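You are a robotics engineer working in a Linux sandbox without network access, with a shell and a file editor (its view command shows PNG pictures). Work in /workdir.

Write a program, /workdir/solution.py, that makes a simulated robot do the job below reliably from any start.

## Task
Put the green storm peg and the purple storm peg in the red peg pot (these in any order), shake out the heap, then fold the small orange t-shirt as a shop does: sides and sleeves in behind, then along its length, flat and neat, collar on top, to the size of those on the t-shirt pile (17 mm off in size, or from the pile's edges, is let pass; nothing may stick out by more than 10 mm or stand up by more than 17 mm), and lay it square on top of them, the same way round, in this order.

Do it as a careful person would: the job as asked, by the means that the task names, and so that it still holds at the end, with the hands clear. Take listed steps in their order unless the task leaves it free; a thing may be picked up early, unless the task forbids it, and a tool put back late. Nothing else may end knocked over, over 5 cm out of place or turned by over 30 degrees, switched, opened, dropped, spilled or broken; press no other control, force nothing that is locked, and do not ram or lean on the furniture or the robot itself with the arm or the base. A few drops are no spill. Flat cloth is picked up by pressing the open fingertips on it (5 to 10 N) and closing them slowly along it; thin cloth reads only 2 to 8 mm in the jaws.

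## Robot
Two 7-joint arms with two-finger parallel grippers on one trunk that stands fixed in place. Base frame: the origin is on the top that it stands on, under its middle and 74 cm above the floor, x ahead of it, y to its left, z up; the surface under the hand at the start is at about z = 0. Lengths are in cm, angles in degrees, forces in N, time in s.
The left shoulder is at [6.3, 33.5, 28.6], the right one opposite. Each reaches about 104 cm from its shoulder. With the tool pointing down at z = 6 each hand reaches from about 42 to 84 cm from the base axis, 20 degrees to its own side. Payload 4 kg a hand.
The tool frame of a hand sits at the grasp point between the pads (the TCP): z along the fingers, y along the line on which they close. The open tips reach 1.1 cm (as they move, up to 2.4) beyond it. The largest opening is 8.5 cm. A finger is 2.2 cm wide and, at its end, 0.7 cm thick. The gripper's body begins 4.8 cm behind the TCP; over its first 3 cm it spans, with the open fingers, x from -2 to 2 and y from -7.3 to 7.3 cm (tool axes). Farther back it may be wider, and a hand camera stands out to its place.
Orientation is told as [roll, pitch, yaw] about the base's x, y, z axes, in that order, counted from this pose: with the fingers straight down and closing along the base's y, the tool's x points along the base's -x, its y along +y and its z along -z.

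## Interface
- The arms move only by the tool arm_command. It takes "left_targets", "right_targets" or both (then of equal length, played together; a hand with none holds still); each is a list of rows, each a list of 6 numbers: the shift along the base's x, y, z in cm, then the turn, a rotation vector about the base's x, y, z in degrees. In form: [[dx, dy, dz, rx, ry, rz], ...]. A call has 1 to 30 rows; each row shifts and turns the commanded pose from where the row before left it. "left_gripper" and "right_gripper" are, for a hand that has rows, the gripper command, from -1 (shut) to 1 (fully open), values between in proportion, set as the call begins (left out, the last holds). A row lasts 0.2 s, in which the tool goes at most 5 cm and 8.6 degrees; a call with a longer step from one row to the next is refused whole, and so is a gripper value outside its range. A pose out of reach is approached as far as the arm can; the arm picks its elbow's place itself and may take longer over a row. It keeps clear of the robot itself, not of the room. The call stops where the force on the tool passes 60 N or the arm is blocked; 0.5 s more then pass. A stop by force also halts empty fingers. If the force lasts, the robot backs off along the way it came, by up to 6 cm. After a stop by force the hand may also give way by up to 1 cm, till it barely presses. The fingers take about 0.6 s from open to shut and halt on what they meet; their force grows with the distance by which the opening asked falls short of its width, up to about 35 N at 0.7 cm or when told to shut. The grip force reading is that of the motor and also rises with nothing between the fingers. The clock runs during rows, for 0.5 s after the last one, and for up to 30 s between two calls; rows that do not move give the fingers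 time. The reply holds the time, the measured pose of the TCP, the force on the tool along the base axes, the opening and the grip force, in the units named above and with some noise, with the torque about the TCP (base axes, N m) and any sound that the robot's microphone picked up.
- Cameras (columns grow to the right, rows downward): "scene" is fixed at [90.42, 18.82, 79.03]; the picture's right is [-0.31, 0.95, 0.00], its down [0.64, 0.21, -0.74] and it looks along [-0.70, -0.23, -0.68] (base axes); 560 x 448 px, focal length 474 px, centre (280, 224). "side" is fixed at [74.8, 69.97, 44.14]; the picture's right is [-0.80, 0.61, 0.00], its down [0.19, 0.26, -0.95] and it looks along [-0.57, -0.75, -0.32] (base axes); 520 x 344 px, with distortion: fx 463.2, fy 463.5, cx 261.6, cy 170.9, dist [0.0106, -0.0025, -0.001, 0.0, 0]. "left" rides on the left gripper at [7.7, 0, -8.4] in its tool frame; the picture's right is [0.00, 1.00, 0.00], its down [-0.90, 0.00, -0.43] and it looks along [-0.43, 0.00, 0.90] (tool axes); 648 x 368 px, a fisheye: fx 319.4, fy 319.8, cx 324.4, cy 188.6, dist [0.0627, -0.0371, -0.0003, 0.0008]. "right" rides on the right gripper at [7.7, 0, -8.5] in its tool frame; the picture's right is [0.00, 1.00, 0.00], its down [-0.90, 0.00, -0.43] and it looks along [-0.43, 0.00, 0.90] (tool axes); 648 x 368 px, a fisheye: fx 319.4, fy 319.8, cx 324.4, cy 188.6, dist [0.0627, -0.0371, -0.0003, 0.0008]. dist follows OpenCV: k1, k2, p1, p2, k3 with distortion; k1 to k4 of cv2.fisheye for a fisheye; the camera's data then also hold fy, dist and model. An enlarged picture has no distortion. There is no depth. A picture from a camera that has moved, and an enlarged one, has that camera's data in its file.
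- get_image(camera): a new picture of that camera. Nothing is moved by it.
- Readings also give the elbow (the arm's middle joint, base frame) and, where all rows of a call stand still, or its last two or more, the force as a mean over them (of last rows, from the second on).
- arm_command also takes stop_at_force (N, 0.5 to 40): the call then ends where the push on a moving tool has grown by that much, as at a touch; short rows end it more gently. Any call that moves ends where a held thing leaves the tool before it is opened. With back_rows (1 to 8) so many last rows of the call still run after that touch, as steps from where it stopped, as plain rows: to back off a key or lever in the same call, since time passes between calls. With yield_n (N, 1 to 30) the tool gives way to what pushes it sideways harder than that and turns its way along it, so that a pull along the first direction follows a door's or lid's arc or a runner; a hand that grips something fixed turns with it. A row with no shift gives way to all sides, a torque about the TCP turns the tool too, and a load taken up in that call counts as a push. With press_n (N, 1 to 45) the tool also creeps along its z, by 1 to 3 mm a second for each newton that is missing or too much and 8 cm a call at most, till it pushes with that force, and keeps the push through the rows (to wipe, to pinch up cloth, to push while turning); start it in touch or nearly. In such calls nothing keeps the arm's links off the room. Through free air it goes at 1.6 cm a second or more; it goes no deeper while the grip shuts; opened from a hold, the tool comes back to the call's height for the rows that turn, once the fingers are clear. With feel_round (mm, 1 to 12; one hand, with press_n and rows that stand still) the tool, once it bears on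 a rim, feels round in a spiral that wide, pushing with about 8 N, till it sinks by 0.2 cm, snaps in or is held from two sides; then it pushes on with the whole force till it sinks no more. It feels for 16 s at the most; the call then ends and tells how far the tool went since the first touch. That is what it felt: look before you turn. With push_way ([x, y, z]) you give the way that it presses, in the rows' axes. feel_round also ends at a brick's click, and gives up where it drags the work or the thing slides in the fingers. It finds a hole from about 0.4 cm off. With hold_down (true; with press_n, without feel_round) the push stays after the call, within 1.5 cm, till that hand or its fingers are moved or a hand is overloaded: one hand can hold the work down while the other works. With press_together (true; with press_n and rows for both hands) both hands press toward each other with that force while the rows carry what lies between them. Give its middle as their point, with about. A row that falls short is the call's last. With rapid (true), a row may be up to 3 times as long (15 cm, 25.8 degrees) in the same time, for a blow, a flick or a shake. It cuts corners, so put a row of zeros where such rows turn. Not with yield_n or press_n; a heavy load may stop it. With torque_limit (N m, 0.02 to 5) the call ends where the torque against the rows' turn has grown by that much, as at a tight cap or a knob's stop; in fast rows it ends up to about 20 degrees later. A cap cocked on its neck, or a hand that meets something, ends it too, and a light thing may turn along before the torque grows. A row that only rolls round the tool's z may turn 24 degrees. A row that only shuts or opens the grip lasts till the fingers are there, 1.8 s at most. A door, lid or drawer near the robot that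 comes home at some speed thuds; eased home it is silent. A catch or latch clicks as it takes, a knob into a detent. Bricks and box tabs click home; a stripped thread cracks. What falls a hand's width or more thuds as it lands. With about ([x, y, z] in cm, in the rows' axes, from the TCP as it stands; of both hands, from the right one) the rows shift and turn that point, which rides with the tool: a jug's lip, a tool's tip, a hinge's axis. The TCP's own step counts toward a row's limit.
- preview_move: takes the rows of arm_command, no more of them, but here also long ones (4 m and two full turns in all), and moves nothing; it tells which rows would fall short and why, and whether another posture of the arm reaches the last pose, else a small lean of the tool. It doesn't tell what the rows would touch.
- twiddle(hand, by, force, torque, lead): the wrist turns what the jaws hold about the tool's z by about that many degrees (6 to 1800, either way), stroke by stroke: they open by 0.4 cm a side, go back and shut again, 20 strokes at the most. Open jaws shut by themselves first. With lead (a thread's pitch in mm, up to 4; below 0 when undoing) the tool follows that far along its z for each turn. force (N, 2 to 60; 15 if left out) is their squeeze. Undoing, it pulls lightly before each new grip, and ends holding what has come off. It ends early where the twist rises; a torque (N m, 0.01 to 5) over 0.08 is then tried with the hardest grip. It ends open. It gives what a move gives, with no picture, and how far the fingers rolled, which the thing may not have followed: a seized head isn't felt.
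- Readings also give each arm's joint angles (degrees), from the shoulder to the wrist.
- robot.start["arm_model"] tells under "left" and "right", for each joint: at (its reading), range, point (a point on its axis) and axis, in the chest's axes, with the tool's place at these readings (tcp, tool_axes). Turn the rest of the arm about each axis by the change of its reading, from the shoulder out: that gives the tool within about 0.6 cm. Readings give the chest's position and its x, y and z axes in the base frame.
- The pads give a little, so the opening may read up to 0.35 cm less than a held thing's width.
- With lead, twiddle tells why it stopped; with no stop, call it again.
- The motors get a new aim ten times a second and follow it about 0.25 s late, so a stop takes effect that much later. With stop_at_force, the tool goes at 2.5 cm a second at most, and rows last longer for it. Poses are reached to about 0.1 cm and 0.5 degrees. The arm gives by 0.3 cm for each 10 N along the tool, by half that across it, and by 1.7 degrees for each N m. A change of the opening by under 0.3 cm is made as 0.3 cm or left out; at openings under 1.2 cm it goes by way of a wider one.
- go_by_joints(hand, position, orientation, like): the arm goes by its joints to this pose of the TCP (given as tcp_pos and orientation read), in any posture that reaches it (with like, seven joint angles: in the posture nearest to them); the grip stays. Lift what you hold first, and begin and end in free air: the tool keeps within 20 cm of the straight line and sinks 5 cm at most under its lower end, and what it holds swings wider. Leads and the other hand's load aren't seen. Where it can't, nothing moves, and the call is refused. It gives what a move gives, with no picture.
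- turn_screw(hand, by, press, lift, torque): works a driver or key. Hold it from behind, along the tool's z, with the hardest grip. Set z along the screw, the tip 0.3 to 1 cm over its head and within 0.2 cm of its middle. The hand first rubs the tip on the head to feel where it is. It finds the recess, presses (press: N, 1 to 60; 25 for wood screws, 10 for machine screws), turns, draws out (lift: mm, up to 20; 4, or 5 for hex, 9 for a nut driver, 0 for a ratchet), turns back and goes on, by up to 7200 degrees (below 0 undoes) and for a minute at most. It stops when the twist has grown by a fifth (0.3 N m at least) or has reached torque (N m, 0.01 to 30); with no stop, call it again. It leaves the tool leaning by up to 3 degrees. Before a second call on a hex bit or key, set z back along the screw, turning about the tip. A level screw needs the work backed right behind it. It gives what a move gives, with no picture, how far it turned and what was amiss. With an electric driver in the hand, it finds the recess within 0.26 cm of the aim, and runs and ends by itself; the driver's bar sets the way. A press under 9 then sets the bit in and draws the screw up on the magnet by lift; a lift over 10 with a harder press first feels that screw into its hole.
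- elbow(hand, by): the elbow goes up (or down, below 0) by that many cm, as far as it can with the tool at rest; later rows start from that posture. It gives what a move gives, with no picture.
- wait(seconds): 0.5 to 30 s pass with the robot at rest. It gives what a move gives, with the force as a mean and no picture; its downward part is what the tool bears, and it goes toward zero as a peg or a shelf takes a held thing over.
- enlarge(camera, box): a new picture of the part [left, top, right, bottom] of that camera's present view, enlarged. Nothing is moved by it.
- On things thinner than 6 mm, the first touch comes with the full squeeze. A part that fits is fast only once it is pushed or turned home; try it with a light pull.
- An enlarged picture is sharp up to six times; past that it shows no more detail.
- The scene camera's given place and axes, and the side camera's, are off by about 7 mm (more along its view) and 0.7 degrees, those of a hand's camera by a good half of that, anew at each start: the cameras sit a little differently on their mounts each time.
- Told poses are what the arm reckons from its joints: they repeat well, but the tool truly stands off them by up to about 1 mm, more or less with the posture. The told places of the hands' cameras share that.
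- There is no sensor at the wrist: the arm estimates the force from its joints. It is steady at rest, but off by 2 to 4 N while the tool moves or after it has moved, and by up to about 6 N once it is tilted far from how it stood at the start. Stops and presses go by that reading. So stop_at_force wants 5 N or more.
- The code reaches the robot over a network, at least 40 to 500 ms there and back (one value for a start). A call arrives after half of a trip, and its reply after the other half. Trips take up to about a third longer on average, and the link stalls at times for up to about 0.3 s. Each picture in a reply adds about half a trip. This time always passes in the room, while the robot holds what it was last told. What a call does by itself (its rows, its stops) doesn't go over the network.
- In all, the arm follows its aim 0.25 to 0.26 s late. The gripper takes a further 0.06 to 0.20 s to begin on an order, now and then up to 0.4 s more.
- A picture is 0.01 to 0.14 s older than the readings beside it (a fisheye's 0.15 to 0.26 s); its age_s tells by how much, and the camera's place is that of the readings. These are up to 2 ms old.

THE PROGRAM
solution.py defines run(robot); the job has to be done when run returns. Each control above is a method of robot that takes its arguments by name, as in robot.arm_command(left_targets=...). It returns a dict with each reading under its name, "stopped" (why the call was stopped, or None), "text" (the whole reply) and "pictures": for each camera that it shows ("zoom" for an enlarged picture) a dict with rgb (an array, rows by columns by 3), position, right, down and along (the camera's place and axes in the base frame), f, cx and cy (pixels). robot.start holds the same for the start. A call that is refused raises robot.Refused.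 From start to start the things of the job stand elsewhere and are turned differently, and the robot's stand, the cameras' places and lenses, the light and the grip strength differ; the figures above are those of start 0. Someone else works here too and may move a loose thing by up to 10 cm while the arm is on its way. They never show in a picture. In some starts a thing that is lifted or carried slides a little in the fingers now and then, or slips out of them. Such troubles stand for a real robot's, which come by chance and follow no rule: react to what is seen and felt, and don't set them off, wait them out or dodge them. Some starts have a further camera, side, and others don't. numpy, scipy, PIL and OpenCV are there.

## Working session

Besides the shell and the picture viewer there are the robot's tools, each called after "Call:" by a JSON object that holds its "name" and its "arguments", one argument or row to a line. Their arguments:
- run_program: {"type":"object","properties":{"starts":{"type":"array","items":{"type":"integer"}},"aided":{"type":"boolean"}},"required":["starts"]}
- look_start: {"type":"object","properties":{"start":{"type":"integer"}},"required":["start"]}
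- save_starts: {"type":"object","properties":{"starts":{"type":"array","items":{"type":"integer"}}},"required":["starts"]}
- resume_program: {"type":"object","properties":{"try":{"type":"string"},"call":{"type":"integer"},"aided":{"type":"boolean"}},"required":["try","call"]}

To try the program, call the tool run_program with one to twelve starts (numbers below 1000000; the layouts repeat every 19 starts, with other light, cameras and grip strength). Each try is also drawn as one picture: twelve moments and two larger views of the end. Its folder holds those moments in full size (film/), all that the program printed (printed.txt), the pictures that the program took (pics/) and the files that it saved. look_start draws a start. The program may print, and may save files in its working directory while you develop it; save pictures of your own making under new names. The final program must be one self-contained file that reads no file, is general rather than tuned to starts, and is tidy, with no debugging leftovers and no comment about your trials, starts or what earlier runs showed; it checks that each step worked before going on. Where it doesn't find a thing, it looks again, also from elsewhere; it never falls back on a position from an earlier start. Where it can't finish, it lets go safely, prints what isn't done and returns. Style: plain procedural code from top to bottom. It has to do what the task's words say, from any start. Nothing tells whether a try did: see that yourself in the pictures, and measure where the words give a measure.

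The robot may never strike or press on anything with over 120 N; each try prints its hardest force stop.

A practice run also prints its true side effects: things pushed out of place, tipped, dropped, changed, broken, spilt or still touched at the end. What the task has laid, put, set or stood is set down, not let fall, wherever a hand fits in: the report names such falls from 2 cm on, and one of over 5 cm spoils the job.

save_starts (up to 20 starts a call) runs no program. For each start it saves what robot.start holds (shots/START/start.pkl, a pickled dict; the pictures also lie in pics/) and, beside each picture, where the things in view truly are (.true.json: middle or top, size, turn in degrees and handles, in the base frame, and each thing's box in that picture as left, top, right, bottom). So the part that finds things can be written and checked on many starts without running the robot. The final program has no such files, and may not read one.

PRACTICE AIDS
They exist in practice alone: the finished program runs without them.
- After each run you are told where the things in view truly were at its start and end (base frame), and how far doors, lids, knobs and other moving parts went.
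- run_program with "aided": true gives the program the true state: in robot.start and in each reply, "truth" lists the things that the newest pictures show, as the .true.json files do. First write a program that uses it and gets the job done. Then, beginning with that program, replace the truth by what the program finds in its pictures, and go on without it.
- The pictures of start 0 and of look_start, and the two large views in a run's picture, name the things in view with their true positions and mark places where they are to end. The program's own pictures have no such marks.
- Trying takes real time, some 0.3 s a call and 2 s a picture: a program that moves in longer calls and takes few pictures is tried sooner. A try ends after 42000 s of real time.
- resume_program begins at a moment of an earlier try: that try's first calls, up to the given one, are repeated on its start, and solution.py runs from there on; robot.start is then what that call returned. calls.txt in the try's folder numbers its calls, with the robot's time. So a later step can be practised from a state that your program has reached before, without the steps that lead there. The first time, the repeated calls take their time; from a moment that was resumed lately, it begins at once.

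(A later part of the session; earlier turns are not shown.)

View /workdir/v/a.png

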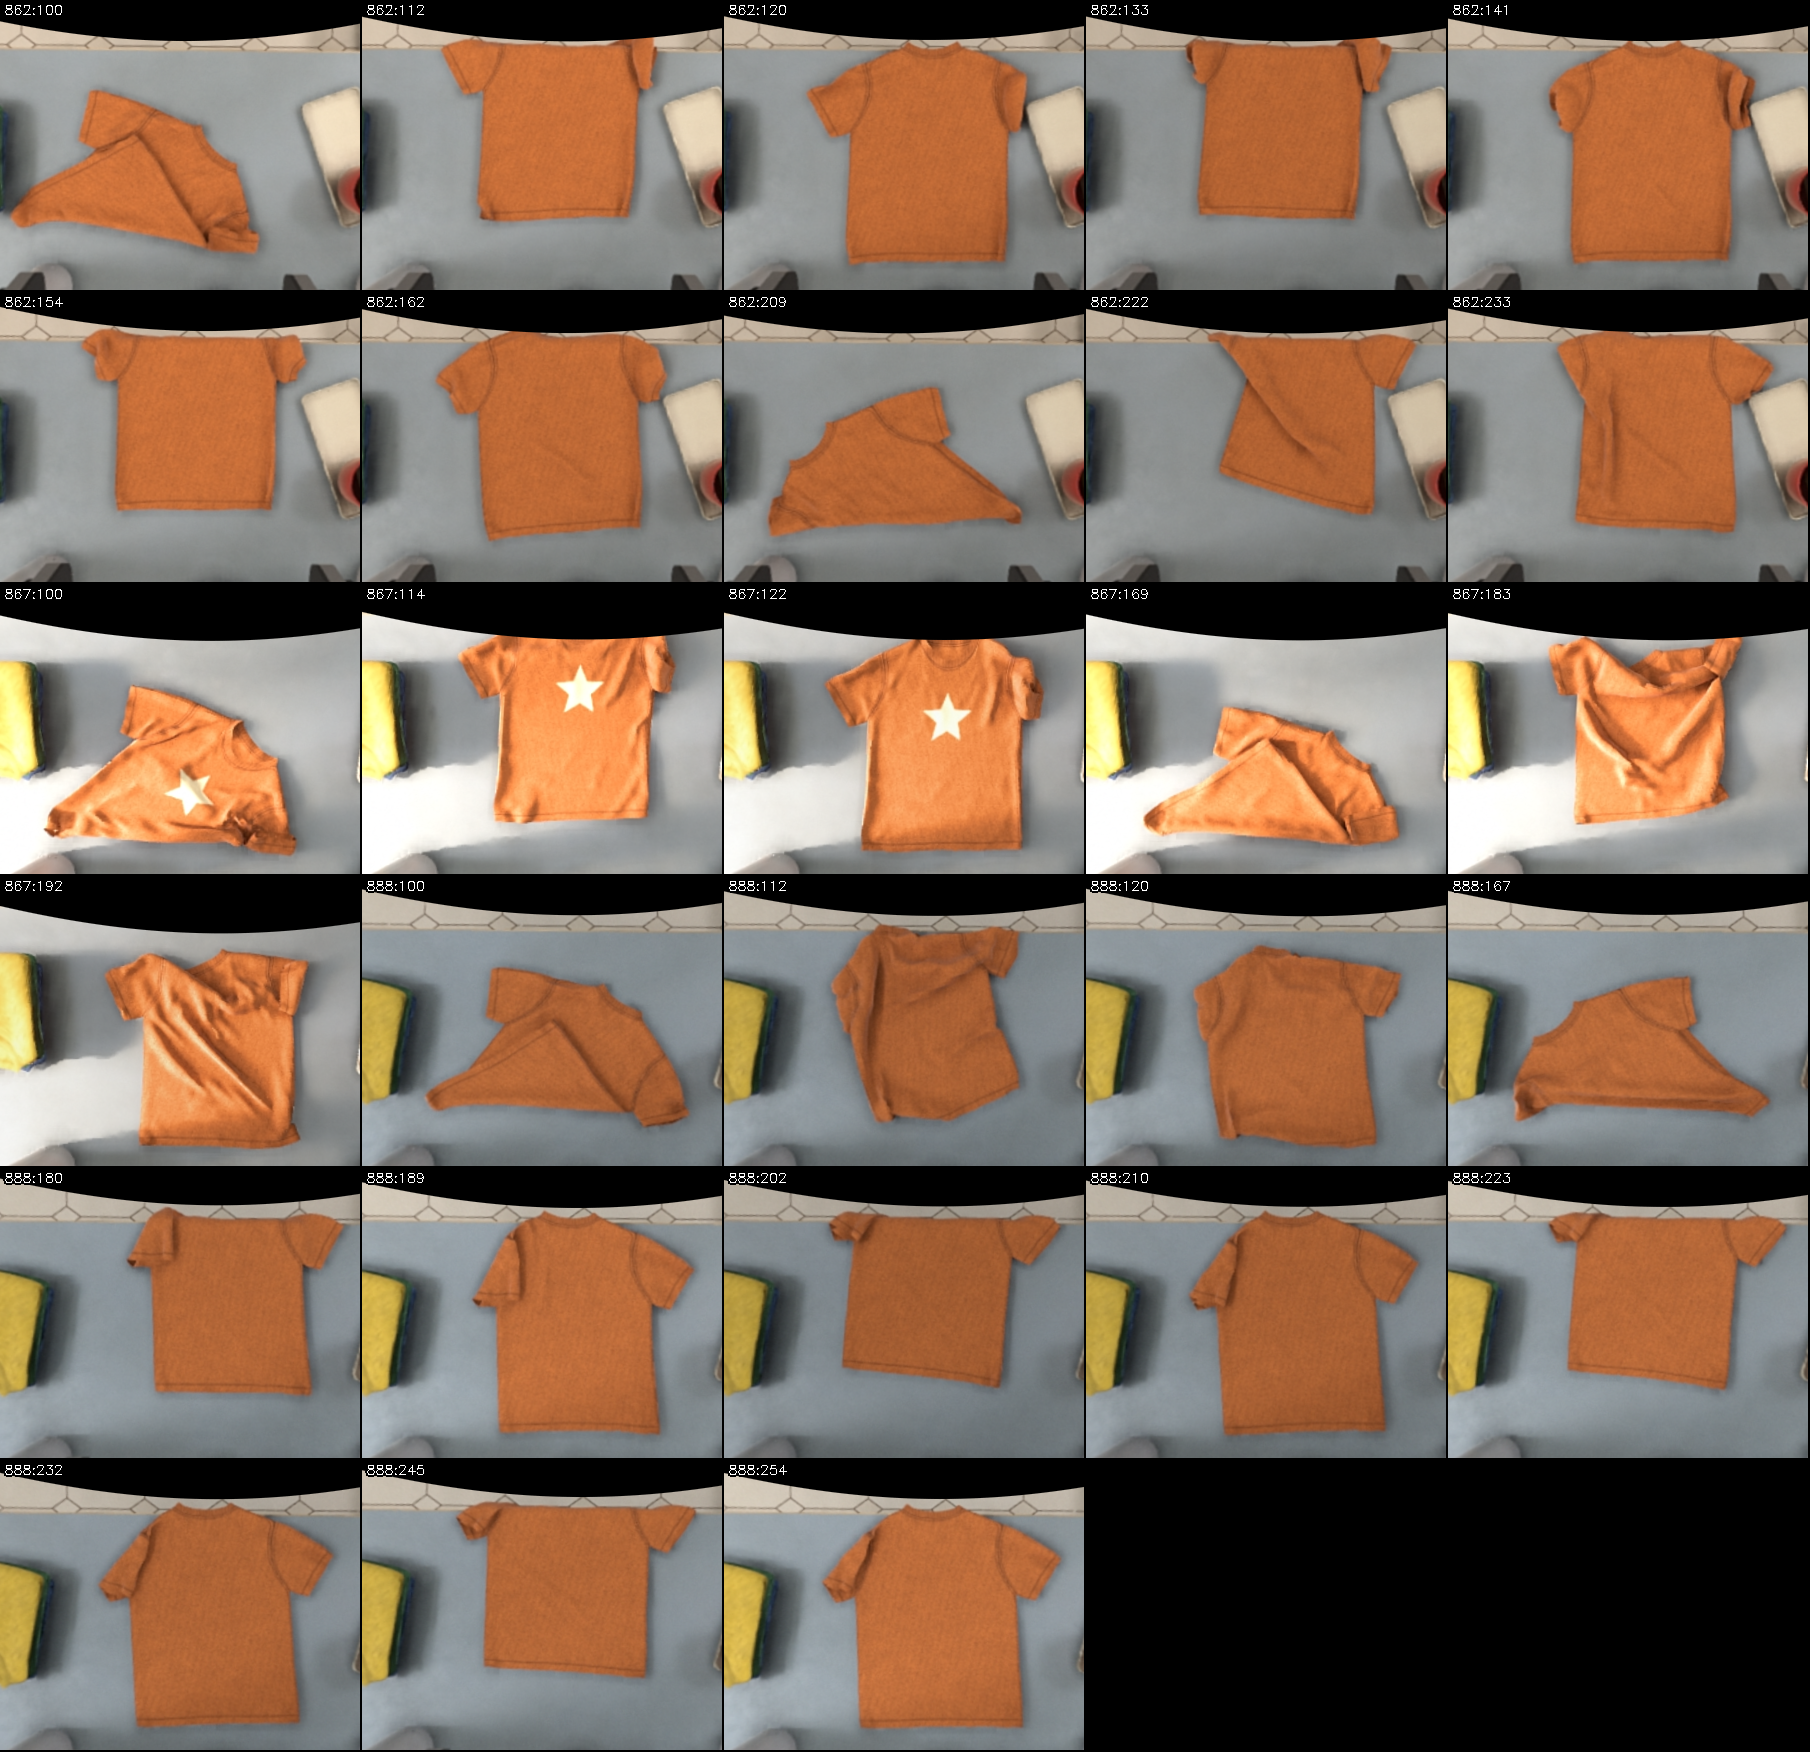

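```bash
cd /workdir/dev; wc -l p1_arms.py p2_see.py p3_pegs.py p4_cloth.py dbg.py var.py r_all.py; cat mk.sh; cat p1_arms.py; cat dbg.py var.py r_all.py
```

```text
  170 p1_arms.py
  240 p2_see.py
  175 p3_pegs.py
  541 p4_cloth.py
   57 dbg.py
    4 var.py
   34 r_all.py
 1221 total
#!/bin/bash
cd /workdir/dev; cat "$@" > ../solution.py; python3 -m py_compile ../solution.py; date
"""Pegs into their pot; then a heaped t-shirt is shaken out, folded and laid on the pile.

Lengths are in cm, angles in degrees. Points and directions on the table are complex numbers x + iy.
"""
from contextlib import suppress
from functools import partial
from itertools import combinations

import cv2
import numpy as np
from scipy import ndimage, optimize
from scipy.spatial import cKDTree
from scipy.spatial.transform import Rotation

HANDS = ("left", "right")
SIDE = {"left": 1, "right": -1}
OTHER = {"left": "right", "right": "left"}
SHOULDER = {"left": 6 + 33j, "right": 6 - 33j}
SHOULDER_Z, UPPER_ARM, FOREARM, HAND = 28.6, 42.1, 31.4, 33.3
TIP = 2.3  # the fingertips' reach beyond the TCP
DOWN = np.diag([-1.0, 1.0, -1.0])
OPEN = 8.5

readings = {}
mounts = {hand: np.zeros(6) for hand in HANDS}
table = {}


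class Setback(Exception):
    """A step did not work."""


# ---------------------------------------------------------------- arms

def unit(v):
    return v / (abs(v) + 1e-9)


def turn(degrees):
    return np.exp(1j * np.radians(degrees))


def wrap(angle):
    return (angle + 180) % 360 - 180


def pose(point, z, yaw, lean=0j):
    """Where the fingertips are, the hand's yaw, and the way and angle that the fingers lean."""
    return np.array([point.real, point.imag, z, yaw, lean.real, lean.imag])


def spot(p):
    return p[0] + 1j * p[1]


def raised(p, by):
    return p + [0, 0, by, 0, 0, 0]


def tool_axes(p):
    lean = Rotation.from_rotvec([p[5], -p[4], 0], degrees=True)
    return (lean * Rotation.from_euler("z", p[3], degrees=True)).as_matrix() @ DOWN


def tcp(p):
    return p[:3] - TIP * tool_axes(p)[:, 2]


def easy_yaw(hand, point):
    """The yaw at which the last joint is in the middle of its range."""
    return 180 + np.angle(point - SHOULDER[hand], deg=True)


def pose_of(hand):
    axes = Rotation.from_euler("xyz", readings[hand + "_orientation"], degrees=True).as_matrix() @ DOWN
    along = axes[:, 2]
    lean = unit(spot(along)) * np.degrees(np.arctan2(abs(spot(along)), -along[2]))
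    level = Rotation.from_rotvec([-lean.imag, lean.real, 0], degrees=True).as_matrix() @ axes @ DOWN
    tip = readings[hand + "_tcp_pos"] + TIP * along
    about = easy_yaw(hand, spot(tip - HAND * along)) - SIDE[hand] * readings[hand + "_joint angles"][6]
    return pose(spot(tip), tip[2], about + wrap(np.angle(spot(level[:, 0]), deg=True) - about), lean)


def leaned(hand, p, way=None, most=60):
    """The pose, leaned along a way as little as the arm needs to get there; None if that does not help."""
    way = unit(spot(p) - SHOULDER[hand]) if way is None else way
    leans = spot(p[4:]) + way * np.array(sorted(range(-most, most + 1), key=abs))
    out, down = leans / (abs(leans) + 1e-9) * np.sin(np.radians(abs(leans))), np.cos(np.radians(abs(leans)))
    level, height = spot(p) - HAND * out - SHOULDER[hand], p[2] + HAND * down - SHOULDER_Z
    far = np.hypot(abs(level), height)
    bend = np.arccos(np.clip((FOREARM ** 2 + far ** 2 - UPPER_ARM ** 2) / (2 * FOREARM * far), -1, 1))
    rise = np.arctan2(height, abs(level)) - bend
    wrist = np.cos(rise) * (out / unit(level)).real - np.sin(rise) * down
    good = (far > 26) & (far < 71) & (abs(level) > 14) & (wrist > np.cos(np.radians(111)))
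    return pose(spot(p), p[2], p[3], leans[good.argmax()]) if good.any() else None


def within_reach(hand, p):
    better = leaned(hand, p)
    return p if better is None else better


def note(reply):
    readings.update({k: v for k, v in reply.items() if k != "pictures"})
    return reply


def jaws(width):
    return float(np.clip(2 * width / OPEN - 1, -1, 1))


def row_between(a, b):
    rotation = Rotation.from_matrix(tool_axes(b) @ tool_axes(a).T).as_rotvec(degrees=True)
    return [float(v) for v in np.r_[tcp(b) - tcp(a), rotation]]


def move(robot, ways, widths=None, step=4.4, twist=8.2, **options):
    """Take each hand through its poses, all hands in step. True if no stop cut that short."""
    last = {h: pose_of(h) for h in ways}
    wished = dict(last)
    rows = {h: [] for h in ways}
    legs = len(next(iter(ways.values())))
    for leg, pace in enumerate(np.broadcast_to(step, legs)):
        lines = {h: np.array([last[h]] + [within_reach(h, p) for p in np.linspace(wished[h], ways[h][leg], 9)[1:]]) for h in ways}
        shifts = np.diff(list(lines.values()), axis=1)
        effort = np.maximum(np.linalg.norm(shifts[..., :3], axis=2) / pace, np.linalg.norm(shifts[..., 3:], axis=2) / twist)
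        clock = np.r_[0, np.cumsum(effort.max(0) + 1e-6)]
        ticks = np.linspace(0, clock[-1], int(np.ceil(clock[-1])) + 1)
        for h, line in lines.items():
            line = np.array([np.interp(ticks, clock, column) for column in line.T]).T
            rows[h] += [row_between(a, b) for a, b in zip(line, line[1:])]
            last[h], wished[h] = line[-1], ways[h][leg]
    for first in range(0, len(rows[h]), 30):
        call = {h + "_targets": r[first:first + 30] for h, r in rows.items()}
        call.update({h + "_gripper": jaws(w) for h, w in (widths or {}).items()})
        if note(robot.arm_command(**call, **options))["stopped"]:
            return False
    return True


def arrived(goals, within=1.0):
    return all(np.linalg.norm(pose_of(h)[:3] - p[:3]) < within for h, p in goals.items())


def grip(robot, hands, width, rows=1, **options):
    call = {h + "_targets": [[0.0] * 6] * rows for h in hands}
    call.update({h + "_gripper": jaws(width) for h in hands})
    note(robot.arm_command(**call, **options))


def swing_to(robot, hand, p):
    """Go by joints, into the arm's ordinary posture."""
    angles = Rotation.from_matrix(tool_axes(p) @ DOWN).as_euler("xyz", degrees=True)
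    with suppress(robot.Refused):
        note(robot.go_by_joints(hand=hand, position=tcp(p).tolist(), orientation=angles.tolist(), like=[0, 10, 0, 85, 0, 70, 0]))


def yaws_for(hand, points, closings, others=()):
    """Yaws that close the jaws along these directions at these points, easy on the wrist and with room for the camera."""
    points = np.array(points)
    yaws = np.degrees(np.unwrap(np.angle(closings))) - 90
    obstacles = np.array([0j, *SHOULDER.values(), *others])

    def cost(choice):
        room = abs((points - 8 * turn(choice))[:, None] - obstacles).min()
        return abs(choice - easy_yaw(hand, points)).max() + 25 * max(0, 13 - room)

    return min((yaws + 180 * k for k in range(-1, 5)), key=cost)


import time, os, builtins, traceback
T0 = time.time()
START = int(os.getcwd().split("start")[-1].split("_")[0]) if "start" in os.getcwd() else 0
RUN = int(os.getcwd().split("/")[-1][:3]) if "start" in os.getcwd() else 0
def print(*a):
    with open('log.txt', 'a') as f: builtins.print(*[np.round(x, 1) if isinstance(x, (float, complex, np.ndarray)) else x for x in a], file=f)
def truth(name):
    for t in readings.get("truth", []):
        if name in t["name"]: return t
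class Logged:
    def __init__(s, r): s.r, s.start, s.Refused, s.n = r, r.start, r.Refused, 0
    def __getattr__(s, name):
        def call(**k):
            import inspect
            r = getattr(s.r, name)(**k); s.n += 1
            who = "/".join(f"{f.function}" for f in inspect.stack(0)[1:5][::-1] if f.function not in ("run", "<module>", "<listcomp>", "main"))
            if name in ("get_image", "enlarge"):
                if "truth" in r: readings["truth"] = r["truth"]
                t = truth("orange")
                p = truth("red peg pot"); q = truth("yellow")
                print(s.n, who, k["camera"], *([] if not p else ["pot", p["centre"][:2], p.get("tilt")]), *([] if not q else ["pile", q["centre"], q.get("yaw")]), *([] if not t else ["own", t["own_corners"], "neck", t["neck"], "open", t["lies_open"], "top", t["top_z"], {a: b for a, b in t.items() if a not in ("own_corners", "neck", "lies_open", "top_z", "name", "box", "centre", "corners")} or ""]))
                return r
            note(r)
            odd = [l[:150] for l in r["text"].split("\n") if any(w in l for w in ("reach", "sound", "short", "meet"))]
            hs = [h for h in HANDS if h + "_targets" in k or k.get("hand") == h]
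            print(s.n, who, "t", r["time_s"], "real", round(time.time() - T0), r["stopped"] or "", odd or "", *[
                f'{h[0].upper()}{np.round(pose_of(h), 1).tolist()} w{r[h + "_grip_width"]} F{np.round(r[h + "_wrist_force"]).astype(int).tolist()} q{np.round(r[h + "_joint angles"]).astype(int).tolist()}'.replace(", ", ",").replace(".0,", ",") for h in hs])
            return r
        return call
def snap(robot, point, size=70, z=2):
    if "scene" not in robot.start["pictures"]:
        robot.start["pictures"]["scene"] = robot.get_image(camera="scene")["pictures"]["scene"]
    cam = robot.start["pictures"]["scene"]
    d = np.array([point.real, point.imag, z]) - cam["position"]
    u, v = cam["cx"] + cam["f"] * (d @ cam["right"]) / (d @ cam["along"]), cam["cy"] + cam["f"] * (d @ cam["down"]) / (d @ cam["along"])
    r = size / 2 * cam["f"] / (d @ cam["along"])
    H, W = cam["rgb"].shape[:2]
    with suppress(robot.Refused):
        robot.enlarge(camera="scene", box=[int(max(0, u - r)), int(max(0, v - r * .7)), int(min(W, u + r)), int(min(H, v + r * .7))])
_release, _look = release, look
def release(robot, hands, *a):
    snap(robot, 35 + 1j * np.mean([pose_of(h)[1] for h in hands]), 60)
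    _release(robot, hands, *a)
def look(robot, y):
    cam = _look(robot, y)
    snap(robot, 35 + 1j * y, 60)
    return cam
def peek(robot):
    if V.get("peek"):
        for h in HANDS: robot.get_image(camera=h)
_relief = relief
def relief(cams, points, base):
    z, q = _relief(cams, points, base)
    n = len([f for f in os.listdir(".") if f.startswith("rel_")])
    view = [cv2.remap(c["rgb"], *project(c, points, base + 1.2), cv2.INTER_LINEAR) for c in cams]
    np.savez_compressed(f"rel_{n:02d}.npz", z=z.astype(np.float16), q=q.astype(np.float16), view=np.array(view), base=base, t=readings["time_s"], pile=np.array(table["pile"]))
    return z, q
VARIANTS = [dict(gap=5, extra=0, slides=[(1.2, 0, 4), (1.2j, 0, 4), (0j, 5, 4), (-1.2-1.2j, -5, 4)]),
            dict(gap=5, extra=1.5, slides=[(1.2, 0, 7), (1.2j, 0, 7), (0j, 5, 7), (-1.2-1.2j, -5, 7)]),
            dict(gap=7, extra=0.5, slides=[(1.2, 0, 11), (1.2j, 0, 11), (0j, 5, 11), (-1.2-1.2j, -5, 11)])]
BYRUN = {}


BASE = dict(patience=500)
V = dict(BASE, **(BYRUN[RUN] if RUN in BYRUN else VARIANTS[START // 19 % len(VARIANTS)]))


def shelve_shirt(robot):
    """Gives what is amiss at the end."""
    hand, way = "right", 0
    for attempt in range(1):
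        try:
            lying = spread(robot, hand, way)
            print("STATE", repr(table), repr({h: m.round(3).tolist() for h, m in mounts.items()}))
            y = fold_sides(robot, *lying)
            fold_hem(robot, y)
            lay_on_pile(robot, y)
            flaws = neaten(robot)
        except (Setback, robot.Refused) as trouble:
            flaws = {str(trouble): np.inf}
            put_back(robot)
        print("RESULT", {k[-12:]: round(float(v), 2) for k, v in flaws.items()})
        if readings["time_s"] > 560:
            break
        hand, way = "left", 0.5 + 1j
    return flaws


def run(robot):
    robot = Logged(robot)
    note(robot.start)
    print(V)
    survey(robot)
    print("left out", pot_pegs(robot))
    shelve_shirt(robot)
```

```bash
cd /workdir/dev; cat p2_see.py
```

```text
# ---------------------------------------------------------------- cameras

PX = 5  # pixels per cm in views from above
CORNER = -4 - 62j
GRID = CORNER + (np.arange(78 * PX)[:, None] + 1j * np.arange(140 * PX)) / PX

# Hue range, least saturation.
ORANGE, YELLOW, RED = (6, 17, 105), (19, 34, 100), (168, 185, 100)
PEGS = {"green": (45, 82, 65), "purple": (122, 160, 55)}


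def remounted(cam, fix):
    axes = np.array([cam["right"], cam["down"], cam["along"]])
    right, down, along = Rotation.from_rotvec(fix[3:], degrees=True).as_matrix() @ axes
    return dict(cam, position=cam["position"] + fix[:3] @ axes, right=right, down=down, along=along)


def picture(robot, hand):
    return remounted(robot.get_image(camera=hand)["pictures"][hand], mounts[hand])


def lens(cam, angle):
    if "dist" not in cam:
        return np.tan(angle) / (angle + 1e-9)
    return 1 + sum(k * angle ** (2 * n + 2) for n, k in enumerate(cam["dist"]))


def project(cam, points, z):
    d = np.stack([points.real, points.imag, np.full(points.shape, z)], -1) - cam["position"]
    off = d @ cam["right"] + 1j * (d @ cam["down"])
    angle = np.arctan2(abs(off), d @ cam["along"])
    off = unit(off) * np.where(angle < 1.3, angle * lens(cam, angle), 99)
    return np.float32(cam["cx"] + cam["f"] * off.real), np.float32(cam["cy"] + cam.get("fy", cam["f"]) * off.imag)


def rays(cam, pixels):
    off = (pixels[:, 0] - cam["cx"]) / cam["f"] + 1j * (pixels[:, 1] - cam["cy"]) / cam["fy"]
    angle = abs(off)
    for _ in range(6):
        angle = abs(off) / lens(cam, angle)
    off = unit(off) * np.sin(angle)
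    return np.c_[off.real, off.imag, np.cos(angle)] @ np.array([cam["right"], cam["down"], cam["along"]])


def from_above(cam, z):
    """The picture redrawn as a map of the level z."""
    return cv2.remap(cam["rgb"], *project(cam, GRID, z), cv2.INTER_LINEAR)


def ray_gap(a, b, in_a, in_b):
    """By what angle the rays of matched pixels in two pictures miss each other."""
    line = b["position"] - a["position"]
    ray_b = rays(b, in_b)
    across_a, across_b = np.cross(line, rays(a, in_a)), np.cross(line, ray_b)
    return np.degrees((across_a * ray_b).sum(1) / np.sqrt((across_a ** 2 + across_b ** 2).sum(1)))


def calibrate(views):
    """Find how the hand cameras sit on their mounts, from features that several views share."""
    sift = cv2.SIFT_create(contrastThreshold=0.015)
    features = []
    for _, cam in views:
        grey = cv2.cvtColor(cam["rgb"], cv2.COLOR_RGB2GRAY)
        points, looks = sift.detectAndCompute(grey[:len(grey) * 2 // 3 - 10], None)  # above the fingers
        features.append((np.array([p.pt for p in points]), looks))
    pairs = []
    for i, j in combinations(range(len(views)), 2):
        if min(len(features[i][0]), len(features[j][0])) < 10:
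            continue
        best = cv2.BFMatcher().knnMatch(features[i][1], features[j][1], k=2)
        best = [a for a, b in best if a.distance < 0.8 * b.distance]
        in_i, in_j = features[i][0][[m.queryIdx for m in best]], features[j][0][[m.trainIdx for m in best]]
        near = abs(ray_gap(views[i][1], views[j][1], in_i, in_j)) < 1.5
        pairs.append((i, j, in_i[near], in_j[near]))

    def gaps(fixes):
        cams = [remounted(cam, fixes[:6] if hand == "left" else fixes[6:]) for hand, cam in views]
        return np.concatenate([ray_gap(cams[i], cams[j], a, b) for i, j, a, b in pairs] + [0.1 * fixes] * 6)

    fixes = np.zeros(12)
    for scale in (0.5, 0.1):
        fixes = optimize.least_squares(gaps, fixes, loss="cauchy", f_scale=scale).x
    mounts.update(left=fixes[:6], right=fixes[6:])


# ---------------------------------------------------------------- shapes

def disc(radius):
    return cv2.getStructuringElement(cv2.MORPH_ELLIPSE, (2 * int(radius * PX) + 1,) * 2)


def grown(mask, radius):
    return cv2.dilate(np.uint8(mask), disc(radius)) > 0


def closed(mask, radius):
    return cv2.morphologyEx(np.uint8(mask), cv2.MORPH_CLOSE, disc(radius)) > 0


def coloured(view, colour):
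    low, high, saturation = colour
    h, s, v = cv2.split(cv2.cvtColor(view, cv2.COLOR_RGB2HSV).astype(np.int16))
    return ((h - low) % 180 <= high - low) & (s > saturation) & (v > 20)


def blob(mask, thinnest):
    """The largest patch that is somewhere at least so thick, without its holes."""
    count, labels, stats, _ = cv2.connectedComponentsWithStats(cv2.morphologyEx(np.uint8(mask), cv2.MORPH_OPEN, disc(thinnest / 2)))
    core = labels == 1 + stats[1:, cv2.CC_STAT_AREA].argmax() if count > 1 else labels > 0
    return ndimage.binary_fill_holes(mask & grown(core, thinnest * 0.6))


def area(mask):
    return mask.sum() / PX ** 2


def evenly(corners, gap=0.5):
    """Points at even gaps along a closed line."""
    line = np.r_[corners, corners[0]]
    gone = np.r_[0, np.cumsum(abs(np.diff(line)))]
    return np.interp(np.linspace(0, gone[-1], round(gone[-1] / gap), endpoint=False), gone, line)


def course(line):
    return unit(np.roll(line, -1) - np.roll(line, 1))


def outline(mask):
    """The mask's border, anticlockwise."""
    border = max(cv2.findContours(np.uint8(mask), cv2.RETR_EXTERNAL, cv2.CHAIN_APPROX_NONE)[0], key=len)[:, 0]
    line = ndimage.gaussian_filter1d(GRID[border[:, 1], border[:, 0]], 1.5, mode="wrap")
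    line = line if (line.conj() * np.roll(line, -1)).imag.sum() > 0 else line[::-1]
    return evenly(line - 0.5j / PX * course(line))


def flat(points):
    return np.c_[points.real, points.imag]


def box(points):
    """Middle, long direction, length and width of the least rectangle round the points."""
    (x, y), (a, b), angle = cv2.minAreaRect(np.float32(flat(points)))
    return x + 1j * y, turn(angle + 90 * (a < b)), max(a, b), min(a, b)


def align(shape, points, weights):
    """The origin and heading that lay the shape's points best on their partners."""
    a, b = np.average(shape, weights=weights), np.average(points, weights=weights)
    heading = unit((weights * (points - b) * (shape - a).conj()).sum())
    return b - heading * a, heading


def fit(shape, border, origin, heading):
    """Lay a shape's outline on a border, heeding the parts that match; gives origin, heading and each point's miss."""
    tree = cKDTree(flat(border))
    for scale in np.geomspace(3, 0.5, 40):
        miss, nearest = tree.query(flat(origin + heading * shape))
        origin, heading = align(shape, border[nearest], 1 / (1 + (miss / scale) ** 2) ** 2)
    return origin, heading, miss


# ---------------------------------------------------------------- things

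POT_RIM, POT_RADIUS, PILE_TOP = 6.4, 5.1, 6.3


def find_table_edge(cam):
    profile = np.median(from_above(cam, 0)[:, abs(GRID[0].imag - 8) < 22], axis=1)
    change = np.linalg.norm(profile[4:] - profile[:-4], axis=1)
    x = GRID[2:-2, 0].real
    return x[((change > 14) & (x > 48)).argmax()] + 0.3


def find_tray_side(cam, pot):
    """How far to the left the pot and what it stands on reach."""
    view = from_above(cam, 0.8)
    tint = cv2.GaussianBlur(cv2.cvtColor(view, cv2.COLOR_RGB2LAB), (5, 5), 0)[..., 1:].astype(float)
    near = (abs(GRID - pot) < 30) & (GRID.real > 13) & (GRID.real < table["edge"] - 1) & ~grown(coloured(view, ORANGE), 1)
    bare = np.median(tint[near & (GRID.imag > pot.imag)], axis=0)
    labels, _ = ndimage.label(cv2.morphologyEx(np.uint8(near & (np.linalg.norm(tint - bare, axis=-1) > 7)), cv2.MORPH_OPEN, disc(0.6)))
    tray = np.isin(labels, labels[abs(GRID - pot) < POT_RADIUS]) & (labels > 0)
    return np.max(GRID[tray].imag, initial=pot.imag + POT_RADIUS)


def find_pot(cam, region):
    """The middle of the pot, from the far half of its rim; on the near side the wall shows too."""
    points = GRID[blob(ndimage.binary_fill_holes(closed(coloured(from_above(cam, POT_RIM), RED) & region, 1.5)), 1.5)]
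    if len(points) < 55 * PX ** 2:
        return None
    ways = unit(points.mean() - spot(cam["position"])) * turn(np.linspace(-100, 100, 25))
    extents = (points[:, None] / ways).real.max(0) - POT_RADIUS
    best = optimize.least_squares(lambda middle: flat(ways) @ middle - extents, flat(points).mean(0), loss="cauchy", f_scale=0.15)
    return spot(best.x) if np.median(abs(best.fun)) < 0.3 else None


def find_peg(name, cam, region):
    """Middle, long direction and length of what shows of a peg."""
    mask = blob(closed(coloured(from_above(cam, 1.5), PEGS[name]) & region, 0.9), 0.8)
    return box(GRID[mask])[:3] if 2 < area(mask) < 28 else None


def find_pile(cam, region):
    """Middle of the pile's top shirt, the direction of its collar, its length and width."""
    mask = blob(coloured(from_above(cam, PILE_TOP - 0.8), YELLOW) & region, 3)
    if area(mask) < 300:
        return None
    middle, heading, length, width = box(outline(mask))
    own = (GRID[mask] - middle) / heading
    collar = heading * (np.sign((own.real < 2 - length / 2).sum() - (own.real > length / 2 - 2).sum()) or 1)  # the neck's end is emptier
    return middle + 0.3 * collar, collar * turn(-1.5), length + 0.9, width + 0.8  # the rim is rounded and a little uneven


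def find_cloth(cam, z=0.3):
    mask = blob(coloured(from_above(cam, z), ORANGE), 1.6)
    if area(mask) < 60:
        raise Setback("the shirt is not in view")
    return mask


def shows_print(cam, mask):
    return area(blob(mask & ~coloured(from_above(cam, 0.3), ORANGE), 1.5)) > 12


# The shirt's left half, from the middle of the neck to the middle of the hem; the collar points along +1.
HALF = np.array([-1.3, -1.1 + 3j, 5.3j, -0.9 + 6.4j, -4.5 + 13.8j, -11.2 + 24.6j, -19.1 + 19.4j, -17.9 + 16j, -43 + 15.2j, -43])
SLEEVE_TOP, SLEEVE_LOW, HEM_CORNER = HALF[[5, 6, 8]]
LENGTH = 43
SHIRT = evenly(np.r_[HALF, HALF[-2:0:-1].conj()])


def find_neck(border):
    """The border's point in the middle of the neck, the collar's direction, and by what angle the border's course differs there."""
    steps = np.arange(-26, 27)
    apart = course(border)[(np.arange(len(border))[:, None] + steps) % len(border)] / course(SHIRT)[steps]
    headings = unit(apart.mean(1))
    misfits = np.angle(apart / headings[:, None], deg=True).std(1)
    k = misfits.argmin()
    return k, headings[k], misfits[k]
```

```bash
cd /workdir/dev; cat p3_pegs.py
```

```text
# ---------------------------------------------------------------- looking round

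def glance(robot, goals, width=OPEN):
    """Bring empty hands to rest at these poses, and unwind an arm whose joints have wandered."""
    goals = {h: within_reach(h, p) for h, p in goals.items()}
    move(robot, {h: [p, p, p] for h, p in goals.items()}, {h: width for h in goals}, step=8, twist=15, rapid=True)
    for hand, goal in goals.items():
        if not arrived({hand: goal}) or np.abs(readings[hand + "_joint angles"][:5:2]).max() > 100:
            swing_to(robot, hand, goal)


def survey(robot):
    swing_to(robot, "left", pose(40 + 35j, 38, 150))
    swing_to(robot, "right", pose(40 - 25j, 38, 210))
    views = []
    for left, right in ((pose(35 + 45j, 30, 110, 10j), pose(32 - 22j, 30, 260, -10j)),
                        (pose(45 + 35j, 33, 220, 10), pose(45 - 5j, 33, 130)),
                        (pose(40 + 12j, 30, 90, -5j), pose(42 - 30j, 36, 170, -12)),
                        (pose(32 + 22j, 48, 180, 14), pose(32 - 15j, 48, 180, 14))):
        glance(robot, {"left": left, "right": right})
        views += [(h, picture(robot, h)) for h in HANDS]
    calibrate(views)
    table["edge"] = max(find_table_edge(remounted(cam, mounts[h])) for h, cam in views[-2:])


def take_stock(robot, needed, pegs=()):
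    """Find things on the table with both hands' cameras; what both see in the same place is not on the floor."""
    things = {"pile": (find_pile, YELLOW, PILE_TOP), "pot": (find_pot, RED, POT_RIM)}
    things.update({name: (partial(find_peg, name), colour, 1.5) for name, colour in PEGS.items()})
    wanted, seen = [*needed, *pegs], set()
    for name in pegs:
        table.pop(name, None)
    for shift in (0, 6 - 14j, 4 + 14j, -4 - 6j):
        glance(robot, {"left": pose(32 + 22j + shift, 48, 180, 14), "right": pose(32 - 15j + shift, 48, 180, 14)})
        cams = [picture(robot, h) for h in HANDS]
        for name in wanted:
            finder, colour, z = things[name]
            both = np.logical_and(*[grown(coloured(from_above(cam, z), colour), 1.5) for cam in cams]) & around(0, np.inf)
            if name in PEGS and "pile" in table:
                both &= ~around(table["pile"][0], 20)
            for cam in sorted(cams, key=lambda cam: -abs(GRID[both] - spot(cam["position"])).sum()):
                found = finder(cam, grown(both, 3))
                if found is not None:
                    table[name] = found
                    seen.add(name)
        if len(seen) == len(wanted):
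            return
    for name in needed:
        if name not in seen:
            raise Setback(f"the {name} was not found")


def around(point, radius=16):
    return (abs(GRID - point) < radius) & (GRID.real < table["edge"] + 2)


def let_go(robot):
    """Set down what the hands hold, where they are, and lift them clear."""
    for hand in HANDS:
        if (holds_peg(hand) or 0.05 < readings[hand + "_grip_width"] < 0.8) and around(spot(pose_of(hand)), 1).any():
            move(robot, {hand: [raised(pose_of(hand), 0.8 - pose_of(hand)[2])]}, step=1, stop_at_force=8)
    grip(robot, HANDS, 2.5)
    move(robot, {h: [raised(pose_of(h), max(0, 16 - pose_of(h)[2]))] for h in HANDS}, step=3)


# ---------------------------------------------------------------- pegs

def holds_peg(hand):
    return 1.2 < readings[hand + "_grip_width"] < 2.3


def over_pot(hand, z):
    """The pose that reaches the pot's floor, raised to this height."""
    return raised(within_reach(hand, pose(table["pot"], 0, easy_yaw(hand, table["pot"]))), z)


def peg_in_pot(robot, hand, name):
    pot = table["pot"]
    glance(robot, {hand: pose(pot, 22, easy_yaw(hand, pot), 6 * unit(SHOULDER[hand] - pot))})
    cam = picture(robot, hand)
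    pot = find_pot(cam, around(pot)) or pot
    return area(coloured(from_above(cam, 3), PEGS[name]) & around(pot, POT_RADIUS - 0.5)) > 2


def way_to_room(cam, name, peg, along):
    """Which way the peg has to go for the jaws to fit round it; 0 if they do."""
    other = next(colour for key, colour in PEGS.items() if key != name)
    near = (GRID[coloured(from_above(cam, 1.5), other)] - peg) / along
    near = near[(abs(near.real) < 1.4) & (abs(near.imag) < 2.6)]
    if len(near) > 0.3 * PX ** 2:
        return -1j * along * np.sign(near.imag.mean())
    return unit(peg - table["pot"]) * (abs(peg + np.array([4.5j, -4.5j]) * along - table["pot"]).min() < POT_RADIUS)


def slide_peg(robot, hand, peg, way):
    yaw = yaws_for(hand, [peg], [1j * way])[0]
    move(robot, {hand: [pose(peg, 12, yaw), pose(peg, 2.6, yaw)]}, {hand: 0}, step=[4, 2])
    grip(robot, [hand], 0, 2, press_n=6)
    move(robot, {hand: [pose(peg + 2.5 * way, pose_of(hand)[2], yaw)]}, step=0.5, press_n=6)
    move(robot, {hand: [raised(pose_of(hand), 10)]}, step=3)


def take_peg(robot, hand, name):
    peg, along, _ = table[name]
    yaw = yaws_for(hand, [peg], [1j * along])[0]
    for height in (20, 14, 14, 14, 14, 14):
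        # The hand leans as it will have to in the pot, so that the peg comes down level.
        lean = spot(over_pot(hand, 0)[4:]) * turn(yaw - over_pot(hand, 0)[3])
        move(robot, {hand: [pose(peg, height, yaw, lean)] * 3}, {hand: 3.4})
        cam = picture(robot, hand)
        found = find_peg(name, cam, around(peg))
        if found is None:
            break
        before, (peg, along, _) = peg, found
        yaw += wrap(2 * (np.angle(along, deg=True) - yaw)) / 2
        if height > 14 or abs(peg - before) > 1.5:
            continue
        way = way_to_room(cam, name, peg, along)
        if way:
            slide_peg(robot, hand, peg, way)
            continue
        at_peg = pose(peg, 0.7 + 1.1 * np.sin(np.radians(abs(lean))), yaw, lean)
        move(robot, {hand: [raised(at_peg, 5)]})
        move(robot, {hand: [at_peg]}, step=1, stop_at_force=8)
        if pose_of(hand)[2] < 1.9:
            grip(robot, [hand], 1.0)
        if move(robot, {hand: [raised(at_peg, 9)] * 3}, step=3) and holds_peg(hand):
            return
    raise Setback(f"the {name} peg is not in the jaws")


def put_peg(robot, hand):
    """From beside the pot, where it is in plain view, carry the peg over its rim and set it down."""
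    beside = pose_of(hand)
    for _ in range(3):
        pot = find_pot(picture(robot, hand), around(table["pot"]))
        if pot is not None:
            table["pot"] = pot
            if not (holds_peg(hand) and move(robot, {hand: [over_pot(hand, 9), over_pot(hand, 7.5)]}, step=3)):
                raise Setback("a peg was lost on the way")
            move(robot, {hand: [over_pot(hand, 2.1)]}, step=0.5, stop_at_force=7)
            red = coloured(picture(robot, hand)["rgb"], RED)
            sides = [half.mean() for half in np.array_split(red, 2, axis=1)]
            if pose_of(hand)[2] < 4.3 and min(sides) > 0.04:
                grip(robot, [hand], 2.5)
                move(robot, {hand: [over_pot(hand, 10)]}, step=3)
                return
            move(robot, {hand: [over_pot(hand, 9), beside]}, step=3)
        beside = pose(table["pot"] + 15, beside[2] + 6, yaws_for(hand, [table["pot"] + 15], [1])[0])
        move(robot, {hand: [beside] * 3}, step=3)
    raise Setback("the pot was not found with the peg in hand")


def pot_pegs(robot):
    """Returns the pegs that are still out of the pot."""
    left = list(PEGS)
    for _ in range(7):
        try:
            take_stock(robot, ("pile", "pot"), left)
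            away = {name: abs(table[name][0] - table["pot"]) if name in table else 0 for name in left}
            name = max(left, key=away.get)
            hand = "right" if table["pot"].imag < 10 else "left"
            if away[name] > POT_RADIUS - 1:
                glance(robot, {OTHER[hand]: pose(36 + 36j * SIDE[OTHER[hand]], 40, 180)})
                take_peg(robot, hand, name)
                put_peg(robot, hand)
            if peg_in_pot(robot, hand, name):
                left.remove(name)
        except (Setback, robot.Refused) as trouble:
            print("Trying again:", trouble)
            let_go(robot)
        if not left:
            break
    return left
```

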